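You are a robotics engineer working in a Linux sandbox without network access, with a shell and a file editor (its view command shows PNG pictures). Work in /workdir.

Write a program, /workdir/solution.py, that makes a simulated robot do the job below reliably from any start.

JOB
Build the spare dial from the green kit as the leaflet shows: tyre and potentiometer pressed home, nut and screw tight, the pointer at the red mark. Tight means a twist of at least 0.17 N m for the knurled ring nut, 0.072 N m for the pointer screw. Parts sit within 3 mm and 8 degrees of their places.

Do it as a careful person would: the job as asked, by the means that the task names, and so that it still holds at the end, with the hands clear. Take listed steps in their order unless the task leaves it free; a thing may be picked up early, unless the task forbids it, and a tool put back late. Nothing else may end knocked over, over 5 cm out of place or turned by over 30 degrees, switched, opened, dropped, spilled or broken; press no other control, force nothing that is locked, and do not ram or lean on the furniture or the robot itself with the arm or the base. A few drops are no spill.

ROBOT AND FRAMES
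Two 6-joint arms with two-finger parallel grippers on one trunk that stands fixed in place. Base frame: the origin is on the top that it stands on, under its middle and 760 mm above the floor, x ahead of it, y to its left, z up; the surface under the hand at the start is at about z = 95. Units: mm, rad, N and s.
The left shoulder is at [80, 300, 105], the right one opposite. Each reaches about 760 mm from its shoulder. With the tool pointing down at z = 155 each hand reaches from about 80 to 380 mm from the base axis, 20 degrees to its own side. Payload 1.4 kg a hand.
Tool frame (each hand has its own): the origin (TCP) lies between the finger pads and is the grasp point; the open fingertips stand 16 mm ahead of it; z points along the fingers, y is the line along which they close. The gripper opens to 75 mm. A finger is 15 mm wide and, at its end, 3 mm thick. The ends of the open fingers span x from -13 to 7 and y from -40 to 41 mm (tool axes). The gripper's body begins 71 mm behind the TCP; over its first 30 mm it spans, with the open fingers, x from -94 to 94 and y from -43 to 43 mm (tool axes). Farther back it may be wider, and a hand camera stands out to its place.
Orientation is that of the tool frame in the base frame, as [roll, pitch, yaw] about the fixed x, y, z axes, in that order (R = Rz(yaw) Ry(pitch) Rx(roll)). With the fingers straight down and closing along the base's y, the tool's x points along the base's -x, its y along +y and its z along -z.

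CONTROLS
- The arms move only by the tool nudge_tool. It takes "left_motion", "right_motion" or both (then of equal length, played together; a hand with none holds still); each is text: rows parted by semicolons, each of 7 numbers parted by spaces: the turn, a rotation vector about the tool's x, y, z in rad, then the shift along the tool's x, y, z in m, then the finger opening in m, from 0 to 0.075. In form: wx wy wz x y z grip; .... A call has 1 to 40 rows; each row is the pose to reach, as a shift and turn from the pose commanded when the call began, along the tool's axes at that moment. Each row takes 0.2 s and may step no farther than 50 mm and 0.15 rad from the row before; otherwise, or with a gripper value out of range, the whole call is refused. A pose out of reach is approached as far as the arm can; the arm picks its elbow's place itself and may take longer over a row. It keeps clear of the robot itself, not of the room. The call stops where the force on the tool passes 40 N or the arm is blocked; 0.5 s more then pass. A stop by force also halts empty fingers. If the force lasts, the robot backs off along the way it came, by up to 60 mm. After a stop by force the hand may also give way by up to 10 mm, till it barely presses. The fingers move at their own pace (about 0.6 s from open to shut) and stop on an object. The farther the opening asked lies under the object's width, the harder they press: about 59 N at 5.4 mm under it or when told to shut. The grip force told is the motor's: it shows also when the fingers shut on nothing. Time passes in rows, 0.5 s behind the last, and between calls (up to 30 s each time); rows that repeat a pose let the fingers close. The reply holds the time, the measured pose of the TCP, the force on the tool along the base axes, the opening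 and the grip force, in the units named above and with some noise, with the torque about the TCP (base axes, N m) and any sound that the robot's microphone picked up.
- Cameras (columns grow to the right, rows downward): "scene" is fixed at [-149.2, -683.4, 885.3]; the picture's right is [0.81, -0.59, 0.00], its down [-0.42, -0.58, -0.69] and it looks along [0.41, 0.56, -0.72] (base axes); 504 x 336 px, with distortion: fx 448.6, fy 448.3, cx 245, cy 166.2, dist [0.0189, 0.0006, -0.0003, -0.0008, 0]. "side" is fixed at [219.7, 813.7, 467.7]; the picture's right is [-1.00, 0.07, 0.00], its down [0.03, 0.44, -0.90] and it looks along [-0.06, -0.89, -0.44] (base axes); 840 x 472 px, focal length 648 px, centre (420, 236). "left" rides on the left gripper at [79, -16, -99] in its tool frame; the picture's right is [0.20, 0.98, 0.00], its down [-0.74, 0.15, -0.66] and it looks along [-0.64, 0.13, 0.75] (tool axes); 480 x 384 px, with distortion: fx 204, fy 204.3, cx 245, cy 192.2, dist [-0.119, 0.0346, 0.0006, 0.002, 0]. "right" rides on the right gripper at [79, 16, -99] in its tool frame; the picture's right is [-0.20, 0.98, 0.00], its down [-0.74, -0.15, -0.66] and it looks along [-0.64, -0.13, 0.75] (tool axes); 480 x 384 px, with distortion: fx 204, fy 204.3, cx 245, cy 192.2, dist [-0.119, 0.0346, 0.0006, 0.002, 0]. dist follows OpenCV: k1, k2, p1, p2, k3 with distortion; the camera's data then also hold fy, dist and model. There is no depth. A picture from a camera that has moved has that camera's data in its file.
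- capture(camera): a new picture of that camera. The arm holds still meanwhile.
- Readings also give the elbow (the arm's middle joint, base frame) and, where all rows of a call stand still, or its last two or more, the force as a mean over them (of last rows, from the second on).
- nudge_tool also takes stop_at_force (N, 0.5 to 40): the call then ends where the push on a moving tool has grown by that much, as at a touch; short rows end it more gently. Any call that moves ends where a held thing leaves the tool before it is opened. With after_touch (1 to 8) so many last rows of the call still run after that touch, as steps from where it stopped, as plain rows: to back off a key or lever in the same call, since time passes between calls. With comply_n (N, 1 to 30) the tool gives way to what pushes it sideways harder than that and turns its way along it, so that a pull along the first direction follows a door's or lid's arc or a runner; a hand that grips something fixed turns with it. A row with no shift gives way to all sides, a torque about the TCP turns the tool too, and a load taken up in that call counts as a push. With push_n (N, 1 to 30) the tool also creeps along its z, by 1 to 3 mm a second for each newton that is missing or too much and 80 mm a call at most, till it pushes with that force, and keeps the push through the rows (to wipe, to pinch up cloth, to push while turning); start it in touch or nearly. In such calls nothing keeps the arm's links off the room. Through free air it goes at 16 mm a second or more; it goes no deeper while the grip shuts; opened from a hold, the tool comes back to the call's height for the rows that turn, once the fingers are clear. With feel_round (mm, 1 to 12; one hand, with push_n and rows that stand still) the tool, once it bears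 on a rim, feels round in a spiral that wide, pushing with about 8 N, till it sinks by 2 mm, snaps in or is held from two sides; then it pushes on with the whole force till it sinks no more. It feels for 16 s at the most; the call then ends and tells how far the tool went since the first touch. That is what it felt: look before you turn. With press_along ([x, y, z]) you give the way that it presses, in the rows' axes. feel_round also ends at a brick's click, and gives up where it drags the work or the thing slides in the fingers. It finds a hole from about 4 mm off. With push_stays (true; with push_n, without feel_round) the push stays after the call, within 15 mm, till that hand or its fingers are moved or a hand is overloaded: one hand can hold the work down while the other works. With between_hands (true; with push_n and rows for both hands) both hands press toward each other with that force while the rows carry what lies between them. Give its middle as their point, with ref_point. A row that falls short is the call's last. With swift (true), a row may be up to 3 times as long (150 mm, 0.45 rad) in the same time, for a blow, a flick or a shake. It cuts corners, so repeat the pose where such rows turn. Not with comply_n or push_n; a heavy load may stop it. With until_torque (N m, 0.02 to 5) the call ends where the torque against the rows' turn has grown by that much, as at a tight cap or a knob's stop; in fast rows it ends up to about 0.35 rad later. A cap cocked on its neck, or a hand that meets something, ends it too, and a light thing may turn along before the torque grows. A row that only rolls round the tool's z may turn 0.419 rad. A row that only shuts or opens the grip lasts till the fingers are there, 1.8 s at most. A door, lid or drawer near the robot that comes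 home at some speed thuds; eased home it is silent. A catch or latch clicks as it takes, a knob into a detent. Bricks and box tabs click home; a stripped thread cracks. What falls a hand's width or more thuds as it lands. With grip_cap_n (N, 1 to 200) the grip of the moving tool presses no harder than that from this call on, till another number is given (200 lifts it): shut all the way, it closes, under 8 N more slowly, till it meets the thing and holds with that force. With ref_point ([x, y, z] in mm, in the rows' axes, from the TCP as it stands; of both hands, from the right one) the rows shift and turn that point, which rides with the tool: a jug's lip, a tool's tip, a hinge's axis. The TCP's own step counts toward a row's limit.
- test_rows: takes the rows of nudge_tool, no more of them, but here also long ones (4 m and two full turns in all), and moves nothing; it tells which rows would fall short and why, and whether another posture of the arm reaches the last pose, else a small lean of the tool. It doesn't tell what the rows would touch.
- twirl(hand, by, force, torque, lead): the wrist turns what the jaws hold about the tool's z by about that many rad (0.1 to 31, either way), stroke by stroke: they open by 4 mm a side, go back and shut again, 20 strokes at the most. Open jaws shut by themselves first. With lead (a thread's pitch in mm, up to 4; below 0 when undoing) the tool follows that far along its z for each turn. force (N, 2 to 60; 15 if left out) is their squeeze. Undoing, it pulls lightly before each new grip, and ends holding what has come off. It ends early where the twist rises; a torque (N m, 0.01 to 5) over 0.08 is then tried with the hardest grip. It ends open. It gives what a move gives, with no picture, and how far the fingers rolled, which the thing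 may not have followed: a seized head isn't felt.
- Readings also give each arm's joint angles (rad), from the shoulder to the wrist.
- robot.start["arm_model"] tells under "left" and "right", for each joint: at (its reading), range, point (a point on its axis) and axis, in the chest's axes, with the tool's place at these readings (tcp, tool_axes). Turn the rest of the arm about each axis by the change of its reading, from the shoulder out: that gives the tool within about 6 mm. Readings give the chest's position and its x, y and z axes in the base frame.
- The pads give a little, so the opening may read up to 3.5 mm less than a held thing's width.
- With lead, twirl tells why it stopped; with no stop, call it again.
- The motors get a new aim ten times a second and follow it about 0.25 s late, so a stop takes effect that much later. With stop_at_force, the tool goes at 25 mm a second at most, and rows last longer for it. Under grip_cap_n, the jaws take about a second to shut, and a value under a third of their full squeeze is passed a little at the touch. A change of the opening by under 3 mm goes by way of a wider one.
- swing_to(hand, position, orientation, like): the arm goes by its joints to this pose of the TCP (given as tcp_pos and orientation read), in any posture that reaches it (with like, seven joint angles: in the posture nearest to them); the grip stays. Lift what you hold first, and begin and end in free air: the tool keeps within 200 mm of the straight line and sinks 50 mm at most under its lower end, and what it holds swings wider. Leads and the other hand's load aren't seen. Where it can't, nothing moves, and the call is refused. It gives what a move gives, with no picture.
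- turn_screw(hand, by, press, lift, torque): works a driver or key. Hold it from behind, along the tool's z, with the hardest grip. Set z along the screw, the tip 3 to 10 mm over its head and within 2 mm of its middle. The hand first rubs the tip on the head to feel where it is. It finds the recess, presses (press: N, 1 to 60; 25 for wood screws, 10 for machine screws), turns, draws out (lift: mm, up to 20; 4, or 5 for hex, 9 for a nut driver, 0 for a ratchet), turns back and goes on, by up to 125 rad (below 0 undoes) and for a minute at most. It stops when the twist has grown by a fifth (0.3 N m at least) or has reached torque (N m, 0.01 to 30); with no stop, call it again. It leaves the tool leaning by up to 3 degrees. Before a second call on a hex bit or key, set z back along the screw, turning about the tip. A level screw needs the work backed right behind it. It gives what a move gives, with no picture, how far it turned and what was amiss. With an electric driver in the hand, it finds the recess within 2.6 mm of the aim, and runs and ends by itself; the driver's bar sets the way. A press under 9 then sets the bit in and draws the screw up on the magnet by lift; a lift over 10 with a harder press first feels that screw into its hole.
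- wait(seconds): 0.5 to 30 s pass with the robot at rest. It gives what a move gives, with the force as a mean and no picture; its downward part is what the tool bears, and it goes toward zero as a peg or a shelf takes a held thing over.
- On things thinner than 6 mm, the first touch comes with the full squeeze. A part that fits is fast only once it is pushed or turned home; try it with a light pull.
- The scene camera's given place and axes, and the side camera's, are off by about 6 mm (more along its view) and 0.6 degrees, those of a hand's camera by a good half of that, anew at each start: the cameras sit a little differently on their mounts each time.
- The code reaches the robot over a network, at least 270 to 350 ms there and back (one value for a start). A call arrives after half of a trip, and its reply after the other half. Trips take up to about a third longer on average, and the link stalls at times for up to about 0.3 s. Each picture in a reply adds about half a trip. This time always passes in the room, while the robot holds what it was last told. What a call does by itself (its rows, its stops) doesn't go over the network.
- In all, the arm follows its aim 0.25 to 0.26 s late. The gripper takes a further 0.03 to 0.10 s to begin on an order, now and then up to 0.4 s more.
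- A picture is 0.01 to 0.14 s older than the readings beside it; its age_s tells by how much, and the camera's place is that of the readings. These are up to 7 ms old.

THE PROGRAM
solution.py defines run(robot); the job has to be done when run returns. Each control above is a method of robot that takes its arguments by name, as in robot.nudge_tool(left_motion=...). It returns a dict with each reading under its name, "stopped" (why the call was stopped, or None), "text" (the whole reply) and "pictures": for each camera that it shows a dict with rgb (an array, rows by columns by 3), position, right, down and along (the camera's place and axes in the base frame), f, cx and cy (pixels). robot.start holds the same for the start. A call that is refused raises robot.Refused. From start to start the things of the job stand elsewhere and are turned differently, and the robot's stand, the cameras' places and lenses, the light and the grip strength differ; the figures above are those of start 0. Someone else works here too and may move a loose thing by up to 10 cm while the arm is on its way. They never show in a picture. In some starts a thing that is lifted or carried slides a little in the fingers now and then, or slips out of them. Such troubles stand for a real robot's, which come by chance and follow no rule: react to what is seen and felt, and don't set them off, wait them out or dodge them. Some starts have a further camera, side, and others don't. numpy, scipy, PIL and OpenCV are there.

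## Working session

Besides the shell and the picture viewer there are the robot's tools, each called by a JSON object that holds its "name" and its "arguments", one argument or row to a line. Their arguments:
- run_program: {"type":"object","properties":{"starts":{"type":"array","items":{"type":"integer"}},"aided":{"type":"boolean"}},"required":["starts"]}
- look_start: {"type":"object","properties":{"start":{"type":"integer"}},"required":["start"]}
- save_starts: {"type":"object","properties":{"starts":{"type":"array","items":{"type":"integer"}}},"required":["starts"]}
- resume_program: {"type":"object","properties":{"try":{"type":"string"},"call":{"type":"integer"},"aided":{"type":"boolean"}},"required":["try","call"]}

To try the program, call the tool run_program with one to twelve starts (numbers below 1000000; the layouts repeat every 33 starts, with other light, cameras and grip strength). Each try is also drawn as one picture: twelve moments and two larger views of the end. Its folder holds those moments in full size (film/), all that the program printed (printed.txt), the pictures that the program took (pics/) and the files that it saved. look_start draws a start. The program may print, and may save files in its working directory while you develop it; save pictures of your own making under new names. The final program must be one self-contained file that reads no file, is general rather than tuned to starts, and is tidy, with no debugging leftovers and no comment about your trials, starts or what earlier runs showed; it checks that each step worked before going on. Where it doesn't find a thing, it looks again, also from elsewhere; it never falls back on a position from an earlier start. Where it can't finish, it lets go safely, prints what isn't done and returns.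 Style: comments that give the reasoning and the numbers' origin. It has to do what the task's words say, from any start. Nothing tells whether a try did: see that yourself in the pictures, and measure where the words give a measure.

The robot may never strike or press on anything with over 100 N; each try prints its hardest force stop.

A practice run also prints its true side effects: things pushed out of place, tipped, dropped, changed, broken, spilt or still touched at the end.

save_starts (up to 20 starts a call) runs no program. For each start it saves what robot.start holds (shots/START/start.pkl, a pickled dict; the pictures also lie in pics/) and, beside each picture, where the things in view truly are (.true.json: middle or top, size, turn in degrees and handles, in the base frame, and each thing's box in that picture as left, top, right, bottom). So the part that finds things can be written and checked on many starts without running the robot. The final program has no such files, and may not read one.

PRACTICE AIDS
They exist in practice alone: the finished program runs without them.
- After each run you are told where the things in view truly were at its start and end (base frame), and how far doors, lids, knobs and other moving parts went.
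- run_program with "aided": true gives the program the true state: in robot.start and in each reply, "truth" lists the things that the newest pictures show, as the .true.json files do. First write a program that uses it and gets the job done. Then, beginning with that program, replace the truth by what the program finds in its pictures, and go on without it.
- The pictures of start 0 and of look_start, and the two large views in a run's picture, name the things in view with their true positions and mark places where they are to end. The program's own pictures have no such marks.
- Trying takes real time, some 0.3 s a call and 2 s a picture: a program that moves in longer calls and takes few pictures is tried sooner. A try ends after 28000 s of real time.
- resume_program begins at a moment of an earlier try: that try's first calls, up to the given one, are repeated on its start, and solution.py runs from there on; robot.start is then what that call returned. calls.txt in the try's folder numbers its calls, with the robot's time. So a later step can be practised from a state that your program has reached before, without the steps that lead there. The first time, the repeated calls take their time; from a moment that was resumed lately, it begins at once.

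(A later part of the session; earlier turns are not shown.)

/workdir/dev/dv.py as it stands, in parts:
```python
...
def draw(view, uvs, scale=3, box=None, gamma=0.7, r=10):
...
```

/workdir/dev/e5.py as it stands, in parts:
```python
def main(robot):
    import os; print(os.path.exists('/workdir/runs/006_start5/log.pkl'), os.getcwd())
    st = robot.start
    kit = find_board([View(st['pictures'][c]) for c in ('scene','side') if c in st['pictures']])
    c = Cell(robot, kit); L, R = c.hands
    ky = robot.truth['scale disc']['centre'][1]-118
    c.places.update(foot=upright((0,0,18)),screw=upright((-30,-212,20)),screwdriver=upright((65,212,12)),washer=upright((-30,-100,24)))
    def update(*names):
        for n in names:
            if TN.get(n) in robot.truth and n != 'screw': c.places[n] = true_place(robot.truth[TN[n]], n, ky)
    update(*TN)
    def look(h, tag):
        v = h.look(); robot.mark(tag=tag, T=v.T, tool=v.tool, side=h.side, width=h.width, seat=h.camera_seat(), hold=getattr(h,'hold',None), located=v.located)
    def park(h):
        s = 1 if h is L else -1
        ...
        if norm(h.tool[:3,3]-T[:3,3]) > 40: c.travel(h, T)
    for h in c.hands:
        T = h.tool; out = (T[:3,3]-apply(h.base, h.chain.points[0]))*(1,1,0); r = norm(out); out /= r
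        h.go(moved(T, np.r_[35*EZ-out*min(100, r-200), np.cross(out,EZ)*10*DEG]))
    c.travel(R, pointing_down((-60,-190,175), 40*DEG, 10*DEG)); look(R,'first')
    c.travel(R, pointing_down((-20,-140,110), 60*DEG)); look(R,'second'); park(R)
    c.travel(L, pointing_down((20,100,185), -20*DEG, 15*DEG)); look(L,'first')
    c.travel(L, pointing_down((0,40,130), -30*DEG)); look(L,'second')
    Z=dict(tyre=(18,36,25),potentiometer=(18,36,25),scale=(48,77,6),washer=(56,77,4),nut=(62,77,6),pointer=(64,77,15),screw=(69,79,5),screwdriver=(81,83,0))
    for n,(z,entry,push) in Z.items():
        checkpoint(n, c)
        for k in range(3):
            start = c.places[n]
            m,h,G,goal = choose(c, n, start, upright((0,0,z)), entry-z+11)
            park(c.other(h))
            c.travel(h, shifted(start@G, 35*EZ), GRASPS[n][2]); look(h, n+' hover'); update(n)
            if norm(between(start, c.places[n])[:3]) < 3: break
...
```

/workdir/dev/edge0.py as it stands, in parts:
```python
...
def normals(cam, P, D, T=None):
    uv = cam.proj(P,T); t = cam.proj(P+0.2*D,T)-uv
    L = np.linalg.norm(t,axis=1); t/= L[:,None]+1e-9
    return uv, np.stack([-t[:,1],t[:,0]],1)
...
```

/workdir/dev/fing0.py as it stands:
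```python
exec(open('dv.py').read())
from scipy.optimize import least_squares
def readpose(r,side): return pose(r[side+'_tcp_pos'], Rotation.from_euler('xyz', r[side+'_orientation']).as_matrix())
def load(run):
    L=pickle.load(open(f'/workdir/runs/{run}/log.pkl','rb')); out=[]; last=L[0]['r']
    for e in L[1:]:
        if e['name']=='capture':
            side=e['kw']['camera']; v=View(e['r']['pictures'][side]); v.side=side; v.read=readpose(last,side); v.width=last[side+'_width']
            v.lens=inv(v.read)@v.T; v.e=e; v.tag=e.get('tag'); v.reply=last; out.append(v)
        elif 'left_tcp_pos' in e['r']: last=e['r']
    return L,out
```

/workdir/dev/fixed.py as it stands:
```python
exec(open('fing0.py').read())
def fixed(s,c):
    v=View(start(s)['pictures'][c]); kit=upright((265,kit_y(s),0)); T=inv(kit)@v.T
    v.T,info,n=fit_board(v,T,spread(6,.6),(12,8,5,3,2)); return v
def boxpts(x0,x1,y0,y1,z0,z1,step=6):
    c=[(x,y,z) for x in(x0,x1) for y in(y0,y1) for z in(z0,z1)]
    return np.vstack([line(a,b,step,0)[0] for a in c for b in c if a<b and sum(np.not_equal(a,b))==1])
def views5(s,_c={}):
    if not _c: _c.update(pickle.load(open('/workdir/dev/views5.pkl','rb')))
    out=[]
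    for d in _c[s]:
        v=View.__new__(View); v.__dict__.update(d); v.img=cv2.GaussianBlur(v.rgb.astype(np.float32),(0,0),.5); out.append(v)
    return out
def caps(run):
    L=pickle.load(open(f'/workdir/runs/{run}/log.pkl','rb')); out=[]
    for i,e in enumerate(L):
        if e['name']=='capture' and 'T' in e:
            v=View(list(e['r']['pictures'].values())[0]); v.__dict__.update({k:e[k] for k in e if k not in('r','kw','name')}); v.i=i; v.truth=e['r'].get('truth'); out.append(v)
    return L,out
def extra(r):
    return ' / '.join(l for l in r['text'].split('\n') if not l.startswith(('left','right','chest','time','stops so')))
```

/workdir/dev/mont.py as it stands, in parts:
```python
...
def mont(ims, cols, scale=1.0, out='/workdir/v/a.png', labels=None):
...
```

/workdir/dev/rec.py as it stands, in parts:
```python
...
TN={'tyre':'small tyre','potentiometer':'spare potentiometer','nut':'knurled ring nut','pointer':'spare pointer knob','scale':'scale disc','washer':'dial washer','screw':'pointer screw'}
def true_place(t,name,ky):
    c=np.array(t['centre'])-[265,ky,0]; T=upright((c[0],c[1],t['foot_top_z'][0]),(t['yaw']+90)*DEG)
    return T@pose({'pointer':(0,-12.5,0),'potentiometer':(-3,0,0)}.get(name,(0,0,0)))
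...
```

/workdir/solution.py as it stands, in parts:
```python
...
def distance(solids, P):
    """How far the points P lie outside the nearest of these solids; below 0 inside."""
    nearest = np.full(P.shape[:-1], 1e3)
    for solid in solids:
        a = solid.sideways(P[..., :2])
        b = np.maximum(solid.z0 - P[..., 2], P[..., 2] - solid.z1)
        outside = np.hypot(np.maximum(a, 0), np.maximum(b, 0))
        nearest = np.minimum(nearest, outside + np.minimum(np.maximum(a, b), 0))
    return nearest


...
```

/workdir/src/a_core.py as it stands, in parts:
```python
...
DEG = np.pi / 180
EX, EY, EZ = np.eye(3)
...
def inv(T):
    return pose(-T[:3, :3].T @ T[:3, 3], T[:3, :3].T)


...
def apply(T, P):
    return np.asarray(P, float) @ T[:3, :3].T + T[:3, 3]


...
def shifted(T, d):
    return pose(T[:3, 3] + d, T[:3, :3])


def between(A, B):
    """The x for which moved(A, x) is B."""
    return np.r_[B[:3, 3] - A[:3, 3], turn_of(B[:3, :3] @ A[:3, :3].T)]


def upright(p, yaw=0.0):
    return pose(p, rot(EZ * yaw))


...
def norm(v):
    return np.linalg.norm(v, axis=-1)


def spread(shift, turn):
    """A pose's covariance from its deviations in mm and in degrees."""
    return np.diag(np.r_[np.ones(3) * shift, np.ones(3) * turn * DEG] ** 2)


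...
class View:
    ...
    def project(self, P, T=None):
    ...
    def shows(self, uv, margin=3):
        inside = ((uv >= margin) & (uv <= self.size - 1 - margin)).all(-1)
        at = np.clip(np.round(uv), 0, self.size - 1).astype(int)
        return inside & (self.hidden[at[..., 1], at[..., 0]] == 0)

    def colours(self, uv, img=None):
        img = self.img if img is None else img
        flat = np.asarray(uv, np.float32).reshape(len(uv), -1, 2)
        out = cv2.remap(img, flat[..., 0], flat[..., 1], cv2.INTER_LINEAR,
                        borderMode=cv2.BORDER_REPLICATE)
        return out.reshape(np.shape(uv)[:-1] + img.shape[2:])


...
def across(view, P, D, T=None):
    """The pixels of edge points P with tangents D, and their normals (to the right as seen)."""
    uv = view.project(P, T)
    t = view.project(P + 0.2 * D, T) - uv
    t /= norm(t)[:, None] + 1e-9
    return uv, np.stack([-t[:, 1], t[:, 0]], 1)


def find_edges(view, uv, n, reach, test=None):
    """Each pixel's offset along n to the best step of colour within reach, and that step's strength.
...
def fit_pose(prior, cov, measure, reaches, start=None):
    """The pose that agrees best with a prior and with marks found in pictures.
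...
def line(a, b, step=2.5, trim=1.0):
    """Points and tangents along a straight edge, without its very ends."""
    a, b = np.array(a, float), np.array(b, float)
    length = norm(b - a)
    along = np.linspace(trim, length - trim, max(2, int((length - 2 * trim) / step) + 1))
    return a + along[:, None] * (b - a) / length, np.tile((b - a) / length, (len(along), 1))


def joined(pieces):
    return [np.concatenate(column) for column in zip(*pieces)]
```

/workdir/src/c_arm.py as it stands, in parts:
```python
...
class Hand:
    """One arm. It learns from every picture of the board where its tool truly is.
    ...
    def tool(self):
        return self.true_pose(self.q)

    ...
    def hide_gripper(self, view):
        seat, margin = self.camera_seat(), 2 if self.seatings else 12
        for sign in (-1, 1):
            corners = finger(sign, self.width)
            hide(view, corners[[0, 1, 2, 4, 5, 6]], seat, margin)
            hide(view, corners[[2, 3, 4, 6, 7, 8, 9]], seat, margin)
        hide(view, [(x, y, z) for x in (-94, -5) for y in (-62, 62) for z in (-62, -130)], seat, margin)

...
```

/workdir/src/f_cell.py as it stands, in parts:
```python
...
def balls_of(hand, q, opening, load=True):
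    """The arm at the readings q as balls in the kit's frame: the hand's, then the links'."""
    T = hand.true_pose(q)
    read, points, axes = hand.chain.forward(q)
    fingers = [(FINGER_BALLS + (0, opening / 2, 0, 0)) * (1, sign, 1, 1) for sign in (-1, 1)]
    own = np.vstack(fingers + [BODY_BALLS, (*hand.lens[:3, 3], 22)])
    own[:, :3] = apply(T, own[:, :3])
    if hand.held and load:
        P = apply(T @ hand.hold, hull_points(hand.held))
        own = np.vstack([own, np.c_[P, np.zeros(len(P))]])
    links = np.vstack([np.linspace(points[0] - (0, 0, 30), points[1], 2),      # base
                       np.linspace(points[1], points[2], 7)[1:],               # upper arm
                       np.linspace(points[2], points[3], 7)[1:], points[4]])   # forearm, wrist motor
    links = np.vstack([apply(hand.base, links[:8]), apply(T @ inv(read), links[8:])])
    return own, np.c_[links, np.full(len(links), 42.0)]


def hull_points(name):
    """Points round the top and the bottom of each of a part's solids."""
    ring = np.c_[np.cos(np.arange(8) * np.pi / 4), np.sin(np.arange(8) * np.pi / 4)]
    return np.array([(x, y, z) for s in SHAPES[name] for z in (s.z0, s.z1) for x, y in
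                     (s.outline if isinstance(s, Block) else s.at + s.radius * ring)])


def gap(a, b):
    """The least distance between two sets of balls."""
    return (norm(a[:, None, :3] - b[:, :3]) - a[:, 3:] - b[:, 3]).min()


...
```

View /workdir/v/a.png

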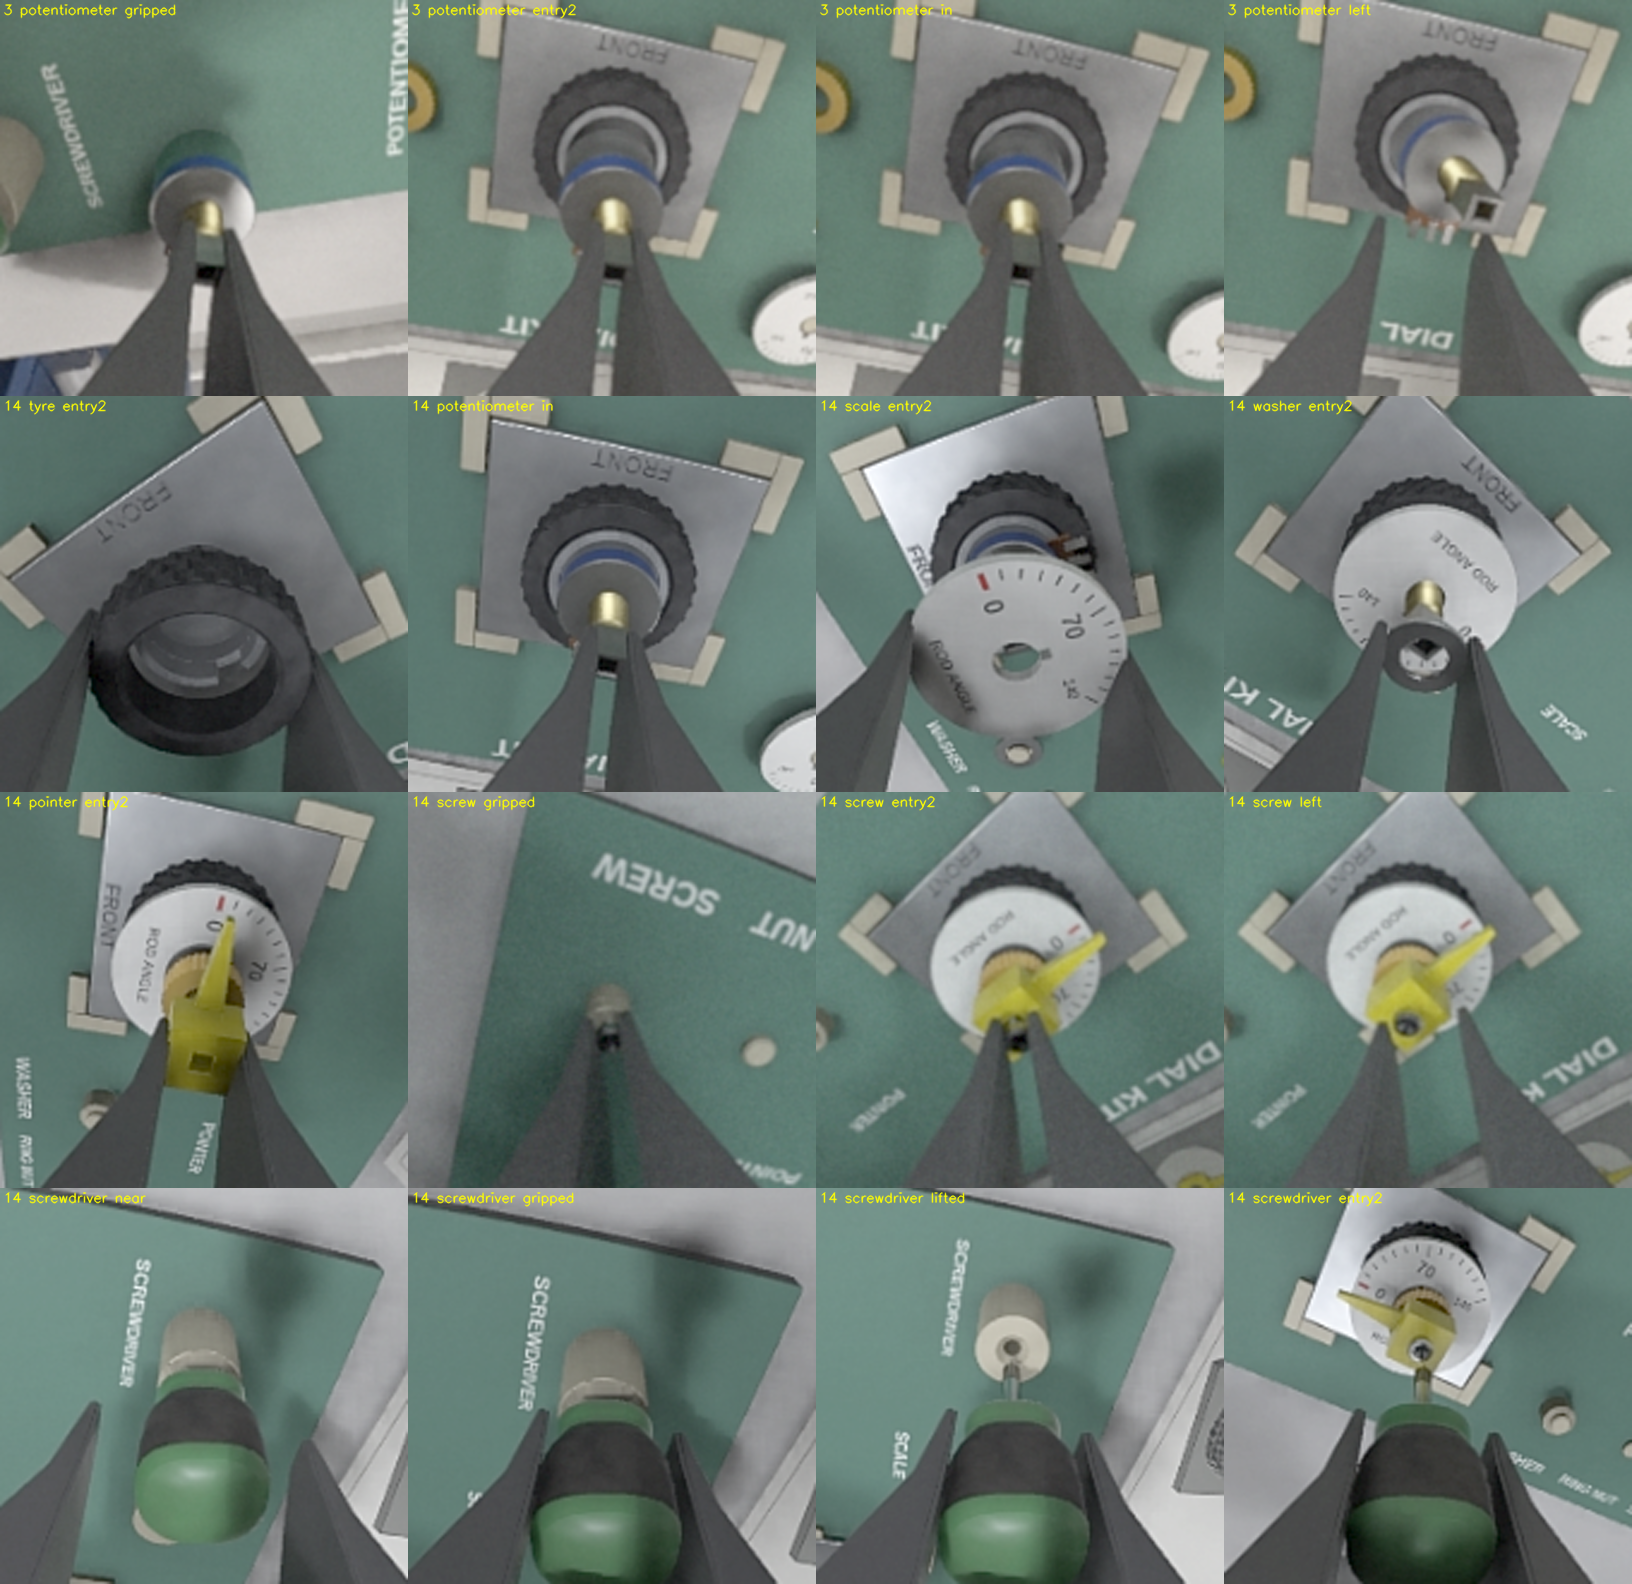

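```bash
cd /workdir; cat > src/d_shapes.py <<'E'


# ---------------------------------------------------------------------------- shapes

class Solid:
    """An upright prism. marked names its edges that show: b(ottom rim), t(op rim), s(ides)."""

    def __init__(self, z0, z1, colour, marked):
        self.z0, self.z1, self.colour, self.marked = z0, z1, colour, marked
        self.rims = [z for z, key in ((z0, 'b'), (z1, 't')) if key in marked]

    def stretch(self, eye, rays):
        """From and to which multiples of the rays they run between the solid's two heights."""
        t = (np.array([[self.z0], [self.z1]]) - eye[2]) / (rays[:, 2] + 1e-12)
        return t.min(0), t.max(0)


class Round(Solid):
    """A cylinder, or a ring where bore is given."""

    def __init__(self, radius, z0, z1, colour=None, marked='bts', bore=0.0, at=(0, 0)):
        super().__init__(z0, z1, colour, marked)
        self.radius, self.bore, self.at = radius, bore, np.array(at, float)
        angles = np.arange(12) * np.pi / 6
        self.outline = self.at + radius * np.c_[np.cos(angles), np.sin(angles)]

    def sideways(self, xy):
        r = norm(xy - self.at)
        return np.maximum(r - self.radius, self.bore - r) if self.bore else r - self.radius

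    def entry(self, eye, rays):
        """The multiple of each ray at which it first meets the solid; infinite for a miss."""
        o, d = eye[:2] - self.at, rays[:, :2]
        a, b = (d * d).sum(1) + 1e-12, d @ o

        def within(radius):
            root = b * b - a * (o @ o - radius ** 2)
            half = np.where(root > 0, np.sqrt(np.abs(root)), -np.inf)
            return (-b - half) / a, (-b + half) / a

        (t0, t1), (r0, r1), (b0, b1) = self.stretch(eye, rays), within(self.radius), within(self.bore)
        t = np.maximum(t0, r0)
        t = np.where((t > b0) & (t < b1), b1, t)
        return np.where(t < np.minimum(t1, r1), t, np.inf)

    def edges(self, eye, step):
        pieces = []
        for radius in (self.radius, self.bore)[:1 + (self.bore > 0)]:
            angles = np.linspace(0, 2 * np.pi, max(12, int(6 * radius / step)), endpoint=False)
            out = np.c_[np.cos(angles), np.sin(angles), 0 * angles]
            pieces += [((*self.at, z) + radius * out, np.cross(EZ, out)) for z in self.rims]
        x, y = eye[:2] - self.at
        if 's' in self.marked and self.z1 - self.z0 > 3 and np.hypot(x, y) > 1.5 * self.radius:
            for a in np.arctan2(y, x) + np.array([-1, 1]) * np.arccos(self.radius / np.hypot(x, y)):
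                p = self.at + self.radius * np.array([np.cos(a), np.sin(a)])
                pieces.append(line((*p, self.z0), (*p, self.z1), 1.5 * step))
        return pieces


class Block(Solid):
    """A prism over a convex outline, given anticlockwise."""

    def __init__(self, outline, z0, z1, colour=None, marked='bts'):
        super().__init__(z0, z1, colour, marked)
        self.outline = np.array(outline, float)
        sides = np.roll(self.outline, -1, 0) - self.outline
        self.normals = np.c_[sides[:, 1], -sides[:, 0]] / norm(sides)[:, None]
        self.levels = (self.outline * self.normals).sum(1)

    def sideways(self, xy):
        return (xy @ self.normals.T - self.levels).max(-1)

    def entry(self, eye, rays):
        rate = rays[:, :2] @ self.normals.T + 1e-12
        t, (t0, t1) = (self.levels - self.normals @ eye[:2]) / rate, self.stretch(eye, rays)
        t0 = np.maximum(t0, np.where(rate < 0, t, -np.inf).max(1))
        return np.where(t0 < np.minimum(t1, np.where(rate > 0, t, np.inf).min(1)), t0, np.inf)

    def edges(self, eye, step):
        pieces = [line((*a, z), (*b, z), step) for z in self.rims
                  for a, b in zip(self.outline, np.roll(self.outline, -1, 0)) if norm(a - b) > 2.2]
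        if 's' in self.marked and self.z1 - self.z0 > 4:
            pieces += [line((*p, self.z0), (*p, self.z1), 1.5 * step) for p in self.outline]
        return pieces


def box(x0, x1, y0, y1, *rest):
    return Block([(x0, y0), (x1, y0), (x1, y1), (x0, y1)], *rest)


def square(half, *rest):
    return box(-half, half, -half, half, *rest)


def distance(solids, P):
    """How far the points P lie outside the nearest of these solids; below 0 inside."""
    nearest = np.full(P.shape[:-1], 1e3)
    for solid in solids:
        a = solid.sideways(P[..., :2])
        b = np.maximum(solid.z0 - P[..., 2], P[..., 2] - solid.z1)
        outside = np.hypot(np.maximum(a, 0), np.maximum(b, 0))
        nearest = np.minimum(nearest, outside + np.minimum(np.maximum(a, b), 0))
    return nearest


# The parts, measured by fitting these shapes to hand-camera pictures. Each frame has its origin
# under the part's axis and lies like the kit's once the part is mounted: keys toward +x, red mark
# and pointer toward +y. Holes that only show as dark patches are drawn as such.
SHAPES = {
    'foot': [box(-40, 40, -45, 45, -6, 0, None, 't'), Round(20, 0, 18, None, 't', 16.3)],
    'tyre': [Round(28.2, 0, 18, 'dark', 'bts', 20.3)],
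    'potentiometer': [Round(15.8, 0, 22, None, 'b'), Round(15.8, 22, 28, 'blue', 'bt'),
                      Round(15.8, 28, 30, None, 't'), Round(5.5, 30, 45, 'yellow', 'bs'),
                      square(4, 45, 59, None, 'ts'), square(2.3, 58.9, 59.02, 'dark', 't'),
                      box(12, 21.5, -9.5, 9.5, 20.5, 22, 'red', 't')],
    'scale': [Round(28, 0, 4, 'white', 'bt', 6), box(-1, 1, 21, 26.5, 3.9, 4.02, 'red', 't')],
    'washer': [Round(11.5, 0, 2, None, 't', 6.3)],
    'nut': [Round(12, 0, 9, 'yellow', 'bts', 5.8)],
    'pointer': [square(9.5, 0, 15, 'yellow'), square(2.5, 14.9, 15.02, 'dark', 't'),
                Block([(-3.5, 9), (3.5, 9), (1.2, 34.5), (-1.2, 34.5)], 0, 3, 'yellow')],
    'screw': [Round(2, 0, 10, None, 's'), Round(4.5, 10, 14, None, 'bt')],
    'screwdriver': [Round(1.5, 0, 6, None, 'b'), Round(3, 6, 40, None, 's'),
                    Round(13, 40, 48, 'green', 'bt'), Round(13, 48, 62, 'dark', ''),
                    Round(16.8, 62, 78, 'dark', ''), Round(16.8, 78, 92, 'green', 'b'),
                    Round(11, 92, 98, 'green', '')],
}
HULLS = {name: np.array([(*p, z) for s in solids for z in (s.z0, s.z1) for p in s.outline])
         for name, solids in SHAPES.items()}
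E
cat > src/e_see.py <<'E'


# ---------------------------------------------------------------------------- seeing the parts

COLOURS = ['yellow', 'blue', 'red', 'green', 'dark', 'white']


def tints(c):
    """How much of each of the COLOURS a pixel has, so scaled that a step of 1 is beyond doubt."""
    R, G, B = np.moveaxis(c, -1, 0)
    total = R + G + B + 15
    light = np.log(total)
    return np.stack([(R + G - 2 * B) / total / 0.1, (B - G) / total / 0.05, (R - G) / total / 0.04,
                     (G - R) / total / 0.05, -light / 0.2, light / 0.08], -1)


class Outline:
    """The edges of a part at the pose T that a view shows, with the colours due on their sides."""

    def __init__(self, view, name, T, others=()):
        eye = apply(inv(T), view.T[:3, 3])
        px = norm(eye) / view.f[0]                      # the size of a pixel there, in mm
        P, D = joined([piece for solid in SHAPES[name] for piece in solid.edges(eye, 2.5 * px)])
        side = np.cross(P - eye, D)
        side *= 0.7 * px / (norm(side)[:, None] + 1e-9)
        ends = np.vstack([P, P - side, P + side])
        scene = [(solid, np.eye(4)) for solid in SHAPES[name]]
        scene += [(solid, inv(place) @ T) for other, place in others for solid in SHAPES[other]]
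        hits = np.array([s.entry(apply(A, eye), (ends - eye) @ A[:3, :3].T) for s, A in scene])
        hits[hits < 0] = np.inf
        first, nearest = hits.min(0).reshape(3, -1), hits.argmin(0).reshape(3, -1)
        palette = np.array([[solid.colour == c for c in COLOURS] for solid, _ in scene], float)
        before, behind = palette[nearest[1:]] * np.isfinite(first[1:, :, None])
        uv, n = across(view, apply(T, P), D @ T[:3, :3].T)
        self.clear = first[0] > 1 - 0.4 / norm(eye)     # nothing lies before the edge
        k = self.clear & view.shows(uv - n) & view.shows(uv + n)
        self.view, self.P, self.D, self.due = view, P[k], D[k], (before - behind)[k]
        self.due /= np.maximum(np.abs(self.due).sum(1, keepdims=True), 1)
        self.coloured = self.due.any(1)
        self.in_sight = k.sum() / max(self.clear.sum(), 1)

    def pixels(self, T):
        return across(self.view, apply(T, self.P), self.D @ T[:3, :3].T)

    def agrees(self, before, behind):
        """For colours of shape (edge points, any, 3): whether they step as they should."""
        return ~self.coloured[:, None] | (((tints(before) - tints(behind)) * self.due[:, None]).sum(-1) > 1)

    def marks(self, T, reach):
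        """Edge points, and the pixels and normals of the edges found next to them."""
        uv, n = self.pixels(T)
        offset, strength = find_edges(self.view, uv, n, reach, self.agrees)
        uv = uv + offset[:, None] * n
        k = (strength > 0) & self.view.shows(uv)
        return self.P[k], uv[k], n[k]

    def scores(self, T, shifts):
        """How well the picture bears the outline out when that is shifted by so many px: 0 to 1."""
        uv, n = self.pixels(T)
        before, behind = (self.view.colours((uv + 1.3 * s * n)[:, None] + shifts) for s in (-1, 1))
        strength = norm(before - behind) / (norm(before + behind) / 2 + 25)
        weight = np.where(self.coloured, 1, 0.4)
        return weight @ (np.minimum(strength / 0.15, 1) * self.agrees(before, behind)) / weight.sum()


def fit_part(views, name, T, cov, reaches=(3, 2), others=(), start=None):
    """The part's pose from its edges and a prior, and the share of its edges that were found."""
    outlines = []

    def measure(T, reach):
        outlines[:] = [o for o in (Outline(v, name, T, others) for v in views) if len(o.P)]
        marks = [(o.view, *o.marks(T, reach)) for o in outlines]

        def errors(T):
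            return np.concatenate([[]] + [((view.project(apply(T, P)) - uv) * n).sum(1)
                                          for view, P, uv, n in marks])
        return errors, 0.9

    T, _, errors = fit_pose(T, cov, measure, reaches, start)
    return T, (np.abs(errors) < 0.8).sum() / max(sum(len(o.P) for o in outlines), 20)


def slide_search(view, name, guesses, span, others=()):
    """Slides each guess level by up to span mm to where it fits best: (score, pose), best first."""
    found = []
    for T in guesses:
        outline = Outline(view, name, T, others)
        if outline.in_sight > 0.4 and len(outline.P) > 10:
            middle = apply(T, outline.P.mean(0))
            step = 1.4 * norm(middle - view.T[:3, 3]) / view.f[0]
            r = np.arange(-(span // step), span // step + 1) * step
            ways = np.array([(x, y, 0) for x in r for y in r if np.hypot(x, y) <= span])
            scores = outline.scores(T, view.project(middle + ways) - view.project(middle))
            found.append((scores.max(), shifted(T, ways[scores.argmax()])))
    return sorted(found, key=lambda f: -f[0])
E
python3 - <<'E'
s=open('/workdir/src/f_cell.py').read()
a=s.index("def hull_points"); b=s.index("def gap(")
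s=s[:a]+s[b:]; s=s.replace("hull_points(hand.held)","HULLS[hand.held]")
open('/workdir/src/f_cell.py','w').write(s)
E
cd dev; cat >> fixed.py <<'E'
def vtruth(v,name,ky=50):
    t=v.truth; t=[x for x in (t['things'] if isinstance(t,dict) else t) if x['name']==TN.get(name)]
    return true_place(t[0],name,ky) if t else None
def masked(v):
    h=Hand.__new__(Hand); h.camera_seat=lambda:v.seat; h.seatings=1; h.width=v.width; h.hide_gripper(v); return v
def show(v,name,T,others=(),R=45,k=4,marks=True):
    o=Outline(v,name,T,others); uv,n=o.pixels(T); c=v.project(apply(T,HULLS[name].mean(0)))
    c=np.clip(c,R,v.size-R)
    return draw(v,[uv[o.coloured],uv[~o.coloured]],k,(*(c-R),*(c+R)),gamma=.6,r=16)
E
cat > t.py <<'E'
exec(open('fixed.py').read())
ims=[];lab=[]
L,V=caps('007_start14')
for n in ['tyre','potentiometer','scale','washer','nut','pointer','screw','screwdriver']:
    for tag in ('near','entry2'):
        v=masked([v for v in V if v.tag==f'{n} {tag}'][0]); T=vtruth(v,n)
        if tag=='entry2' : T=v.tool@v.hold
        elif T is None: T=upright((65,212,12)) if n=='screwdriver' else upright((-30,-212,20))
        t0=time.time(); F,sh=fit_part([v],n,T,spread((2,2,.7),(.5,.5,4)),(4,2,2)); d=between(T,F)
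        print(n,tag,round(sh,2),d[:3],d[3:]/DEG,round(time.time()-t0,2)); R={'tyre':56,'scale':56,'screwdriver':75,'screw':22,'washer':28,'nut':28}.get(n,45)
        ims.append(show(v,n,F,R=R,k=200/R)); lab.append(n+' '+tag)
mont(ims,4,1,labels=lab)
E
python3 t.py
```

```text
tyre near 0.59 [0.29 0.32 0.09] [-0.06 -0.07 -0.01] 0.02
tyre entry2 0.58 [ 0.33 -0.2  -0.71] [ 0.15 -0.2  -0.07] 0.02
potentiometer near 0.59 [-1.1   0.05  0.1 ] [0.14 0.14 0.23] 0.02
potentiometer entry2 0.69 [-1.08 -0.   -0.17] [0.22 0.02 0.23] 0.02
scale near 0.56 [0.03 1.27 1.36] [-0.23  0.   -0.8 ] 0.02
scale entry2 0.54 [ 0.23 -0.31  0.41] [-0.22 -0.01  0.1 ] 0.01
washer near 0.75 [ 0.32 -0.49  0.15] [ 0.02 -0.01 -0.  ] 0.01
washer entry2 0.74 [-0.43 -0.05  0.12] [ 0.05 -0.06 -0.  ] 0.01
nut near 0.83 [ 0.33 -0.54  0.75] [-0.06  0.25  0.02] 0.01
nut entry2 0.61 [ 0.01 -0.17  0.65] [-0.17  0.19  0.03] 0.01
pointer near 0.9 [-0.17 -0.22 -0.02] [ 0.18  0.19 -0.17] 0.02
pointer entry2 0.6 [ 0.14  0.72 -0.28] [-0.03 -0.03 -0.26] 0.02
screw near 0.67 [-0.39 -0.33 -0.04] [ 0.01 -0.01 -0.  ] 0.01
screw entry2 0.05 [-0.41  0.29 -0.05] [-0. -0. -0.] 0.01
screwdriver near 0.02 [-0.05  0.13 -0.01] [-0.01 -0.01 -0.  ] 0.02
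screwdriver entry2 0.25 [-0.44  0.01  0.  ] [-0.1  -0.05 -0.02] 0.01
```

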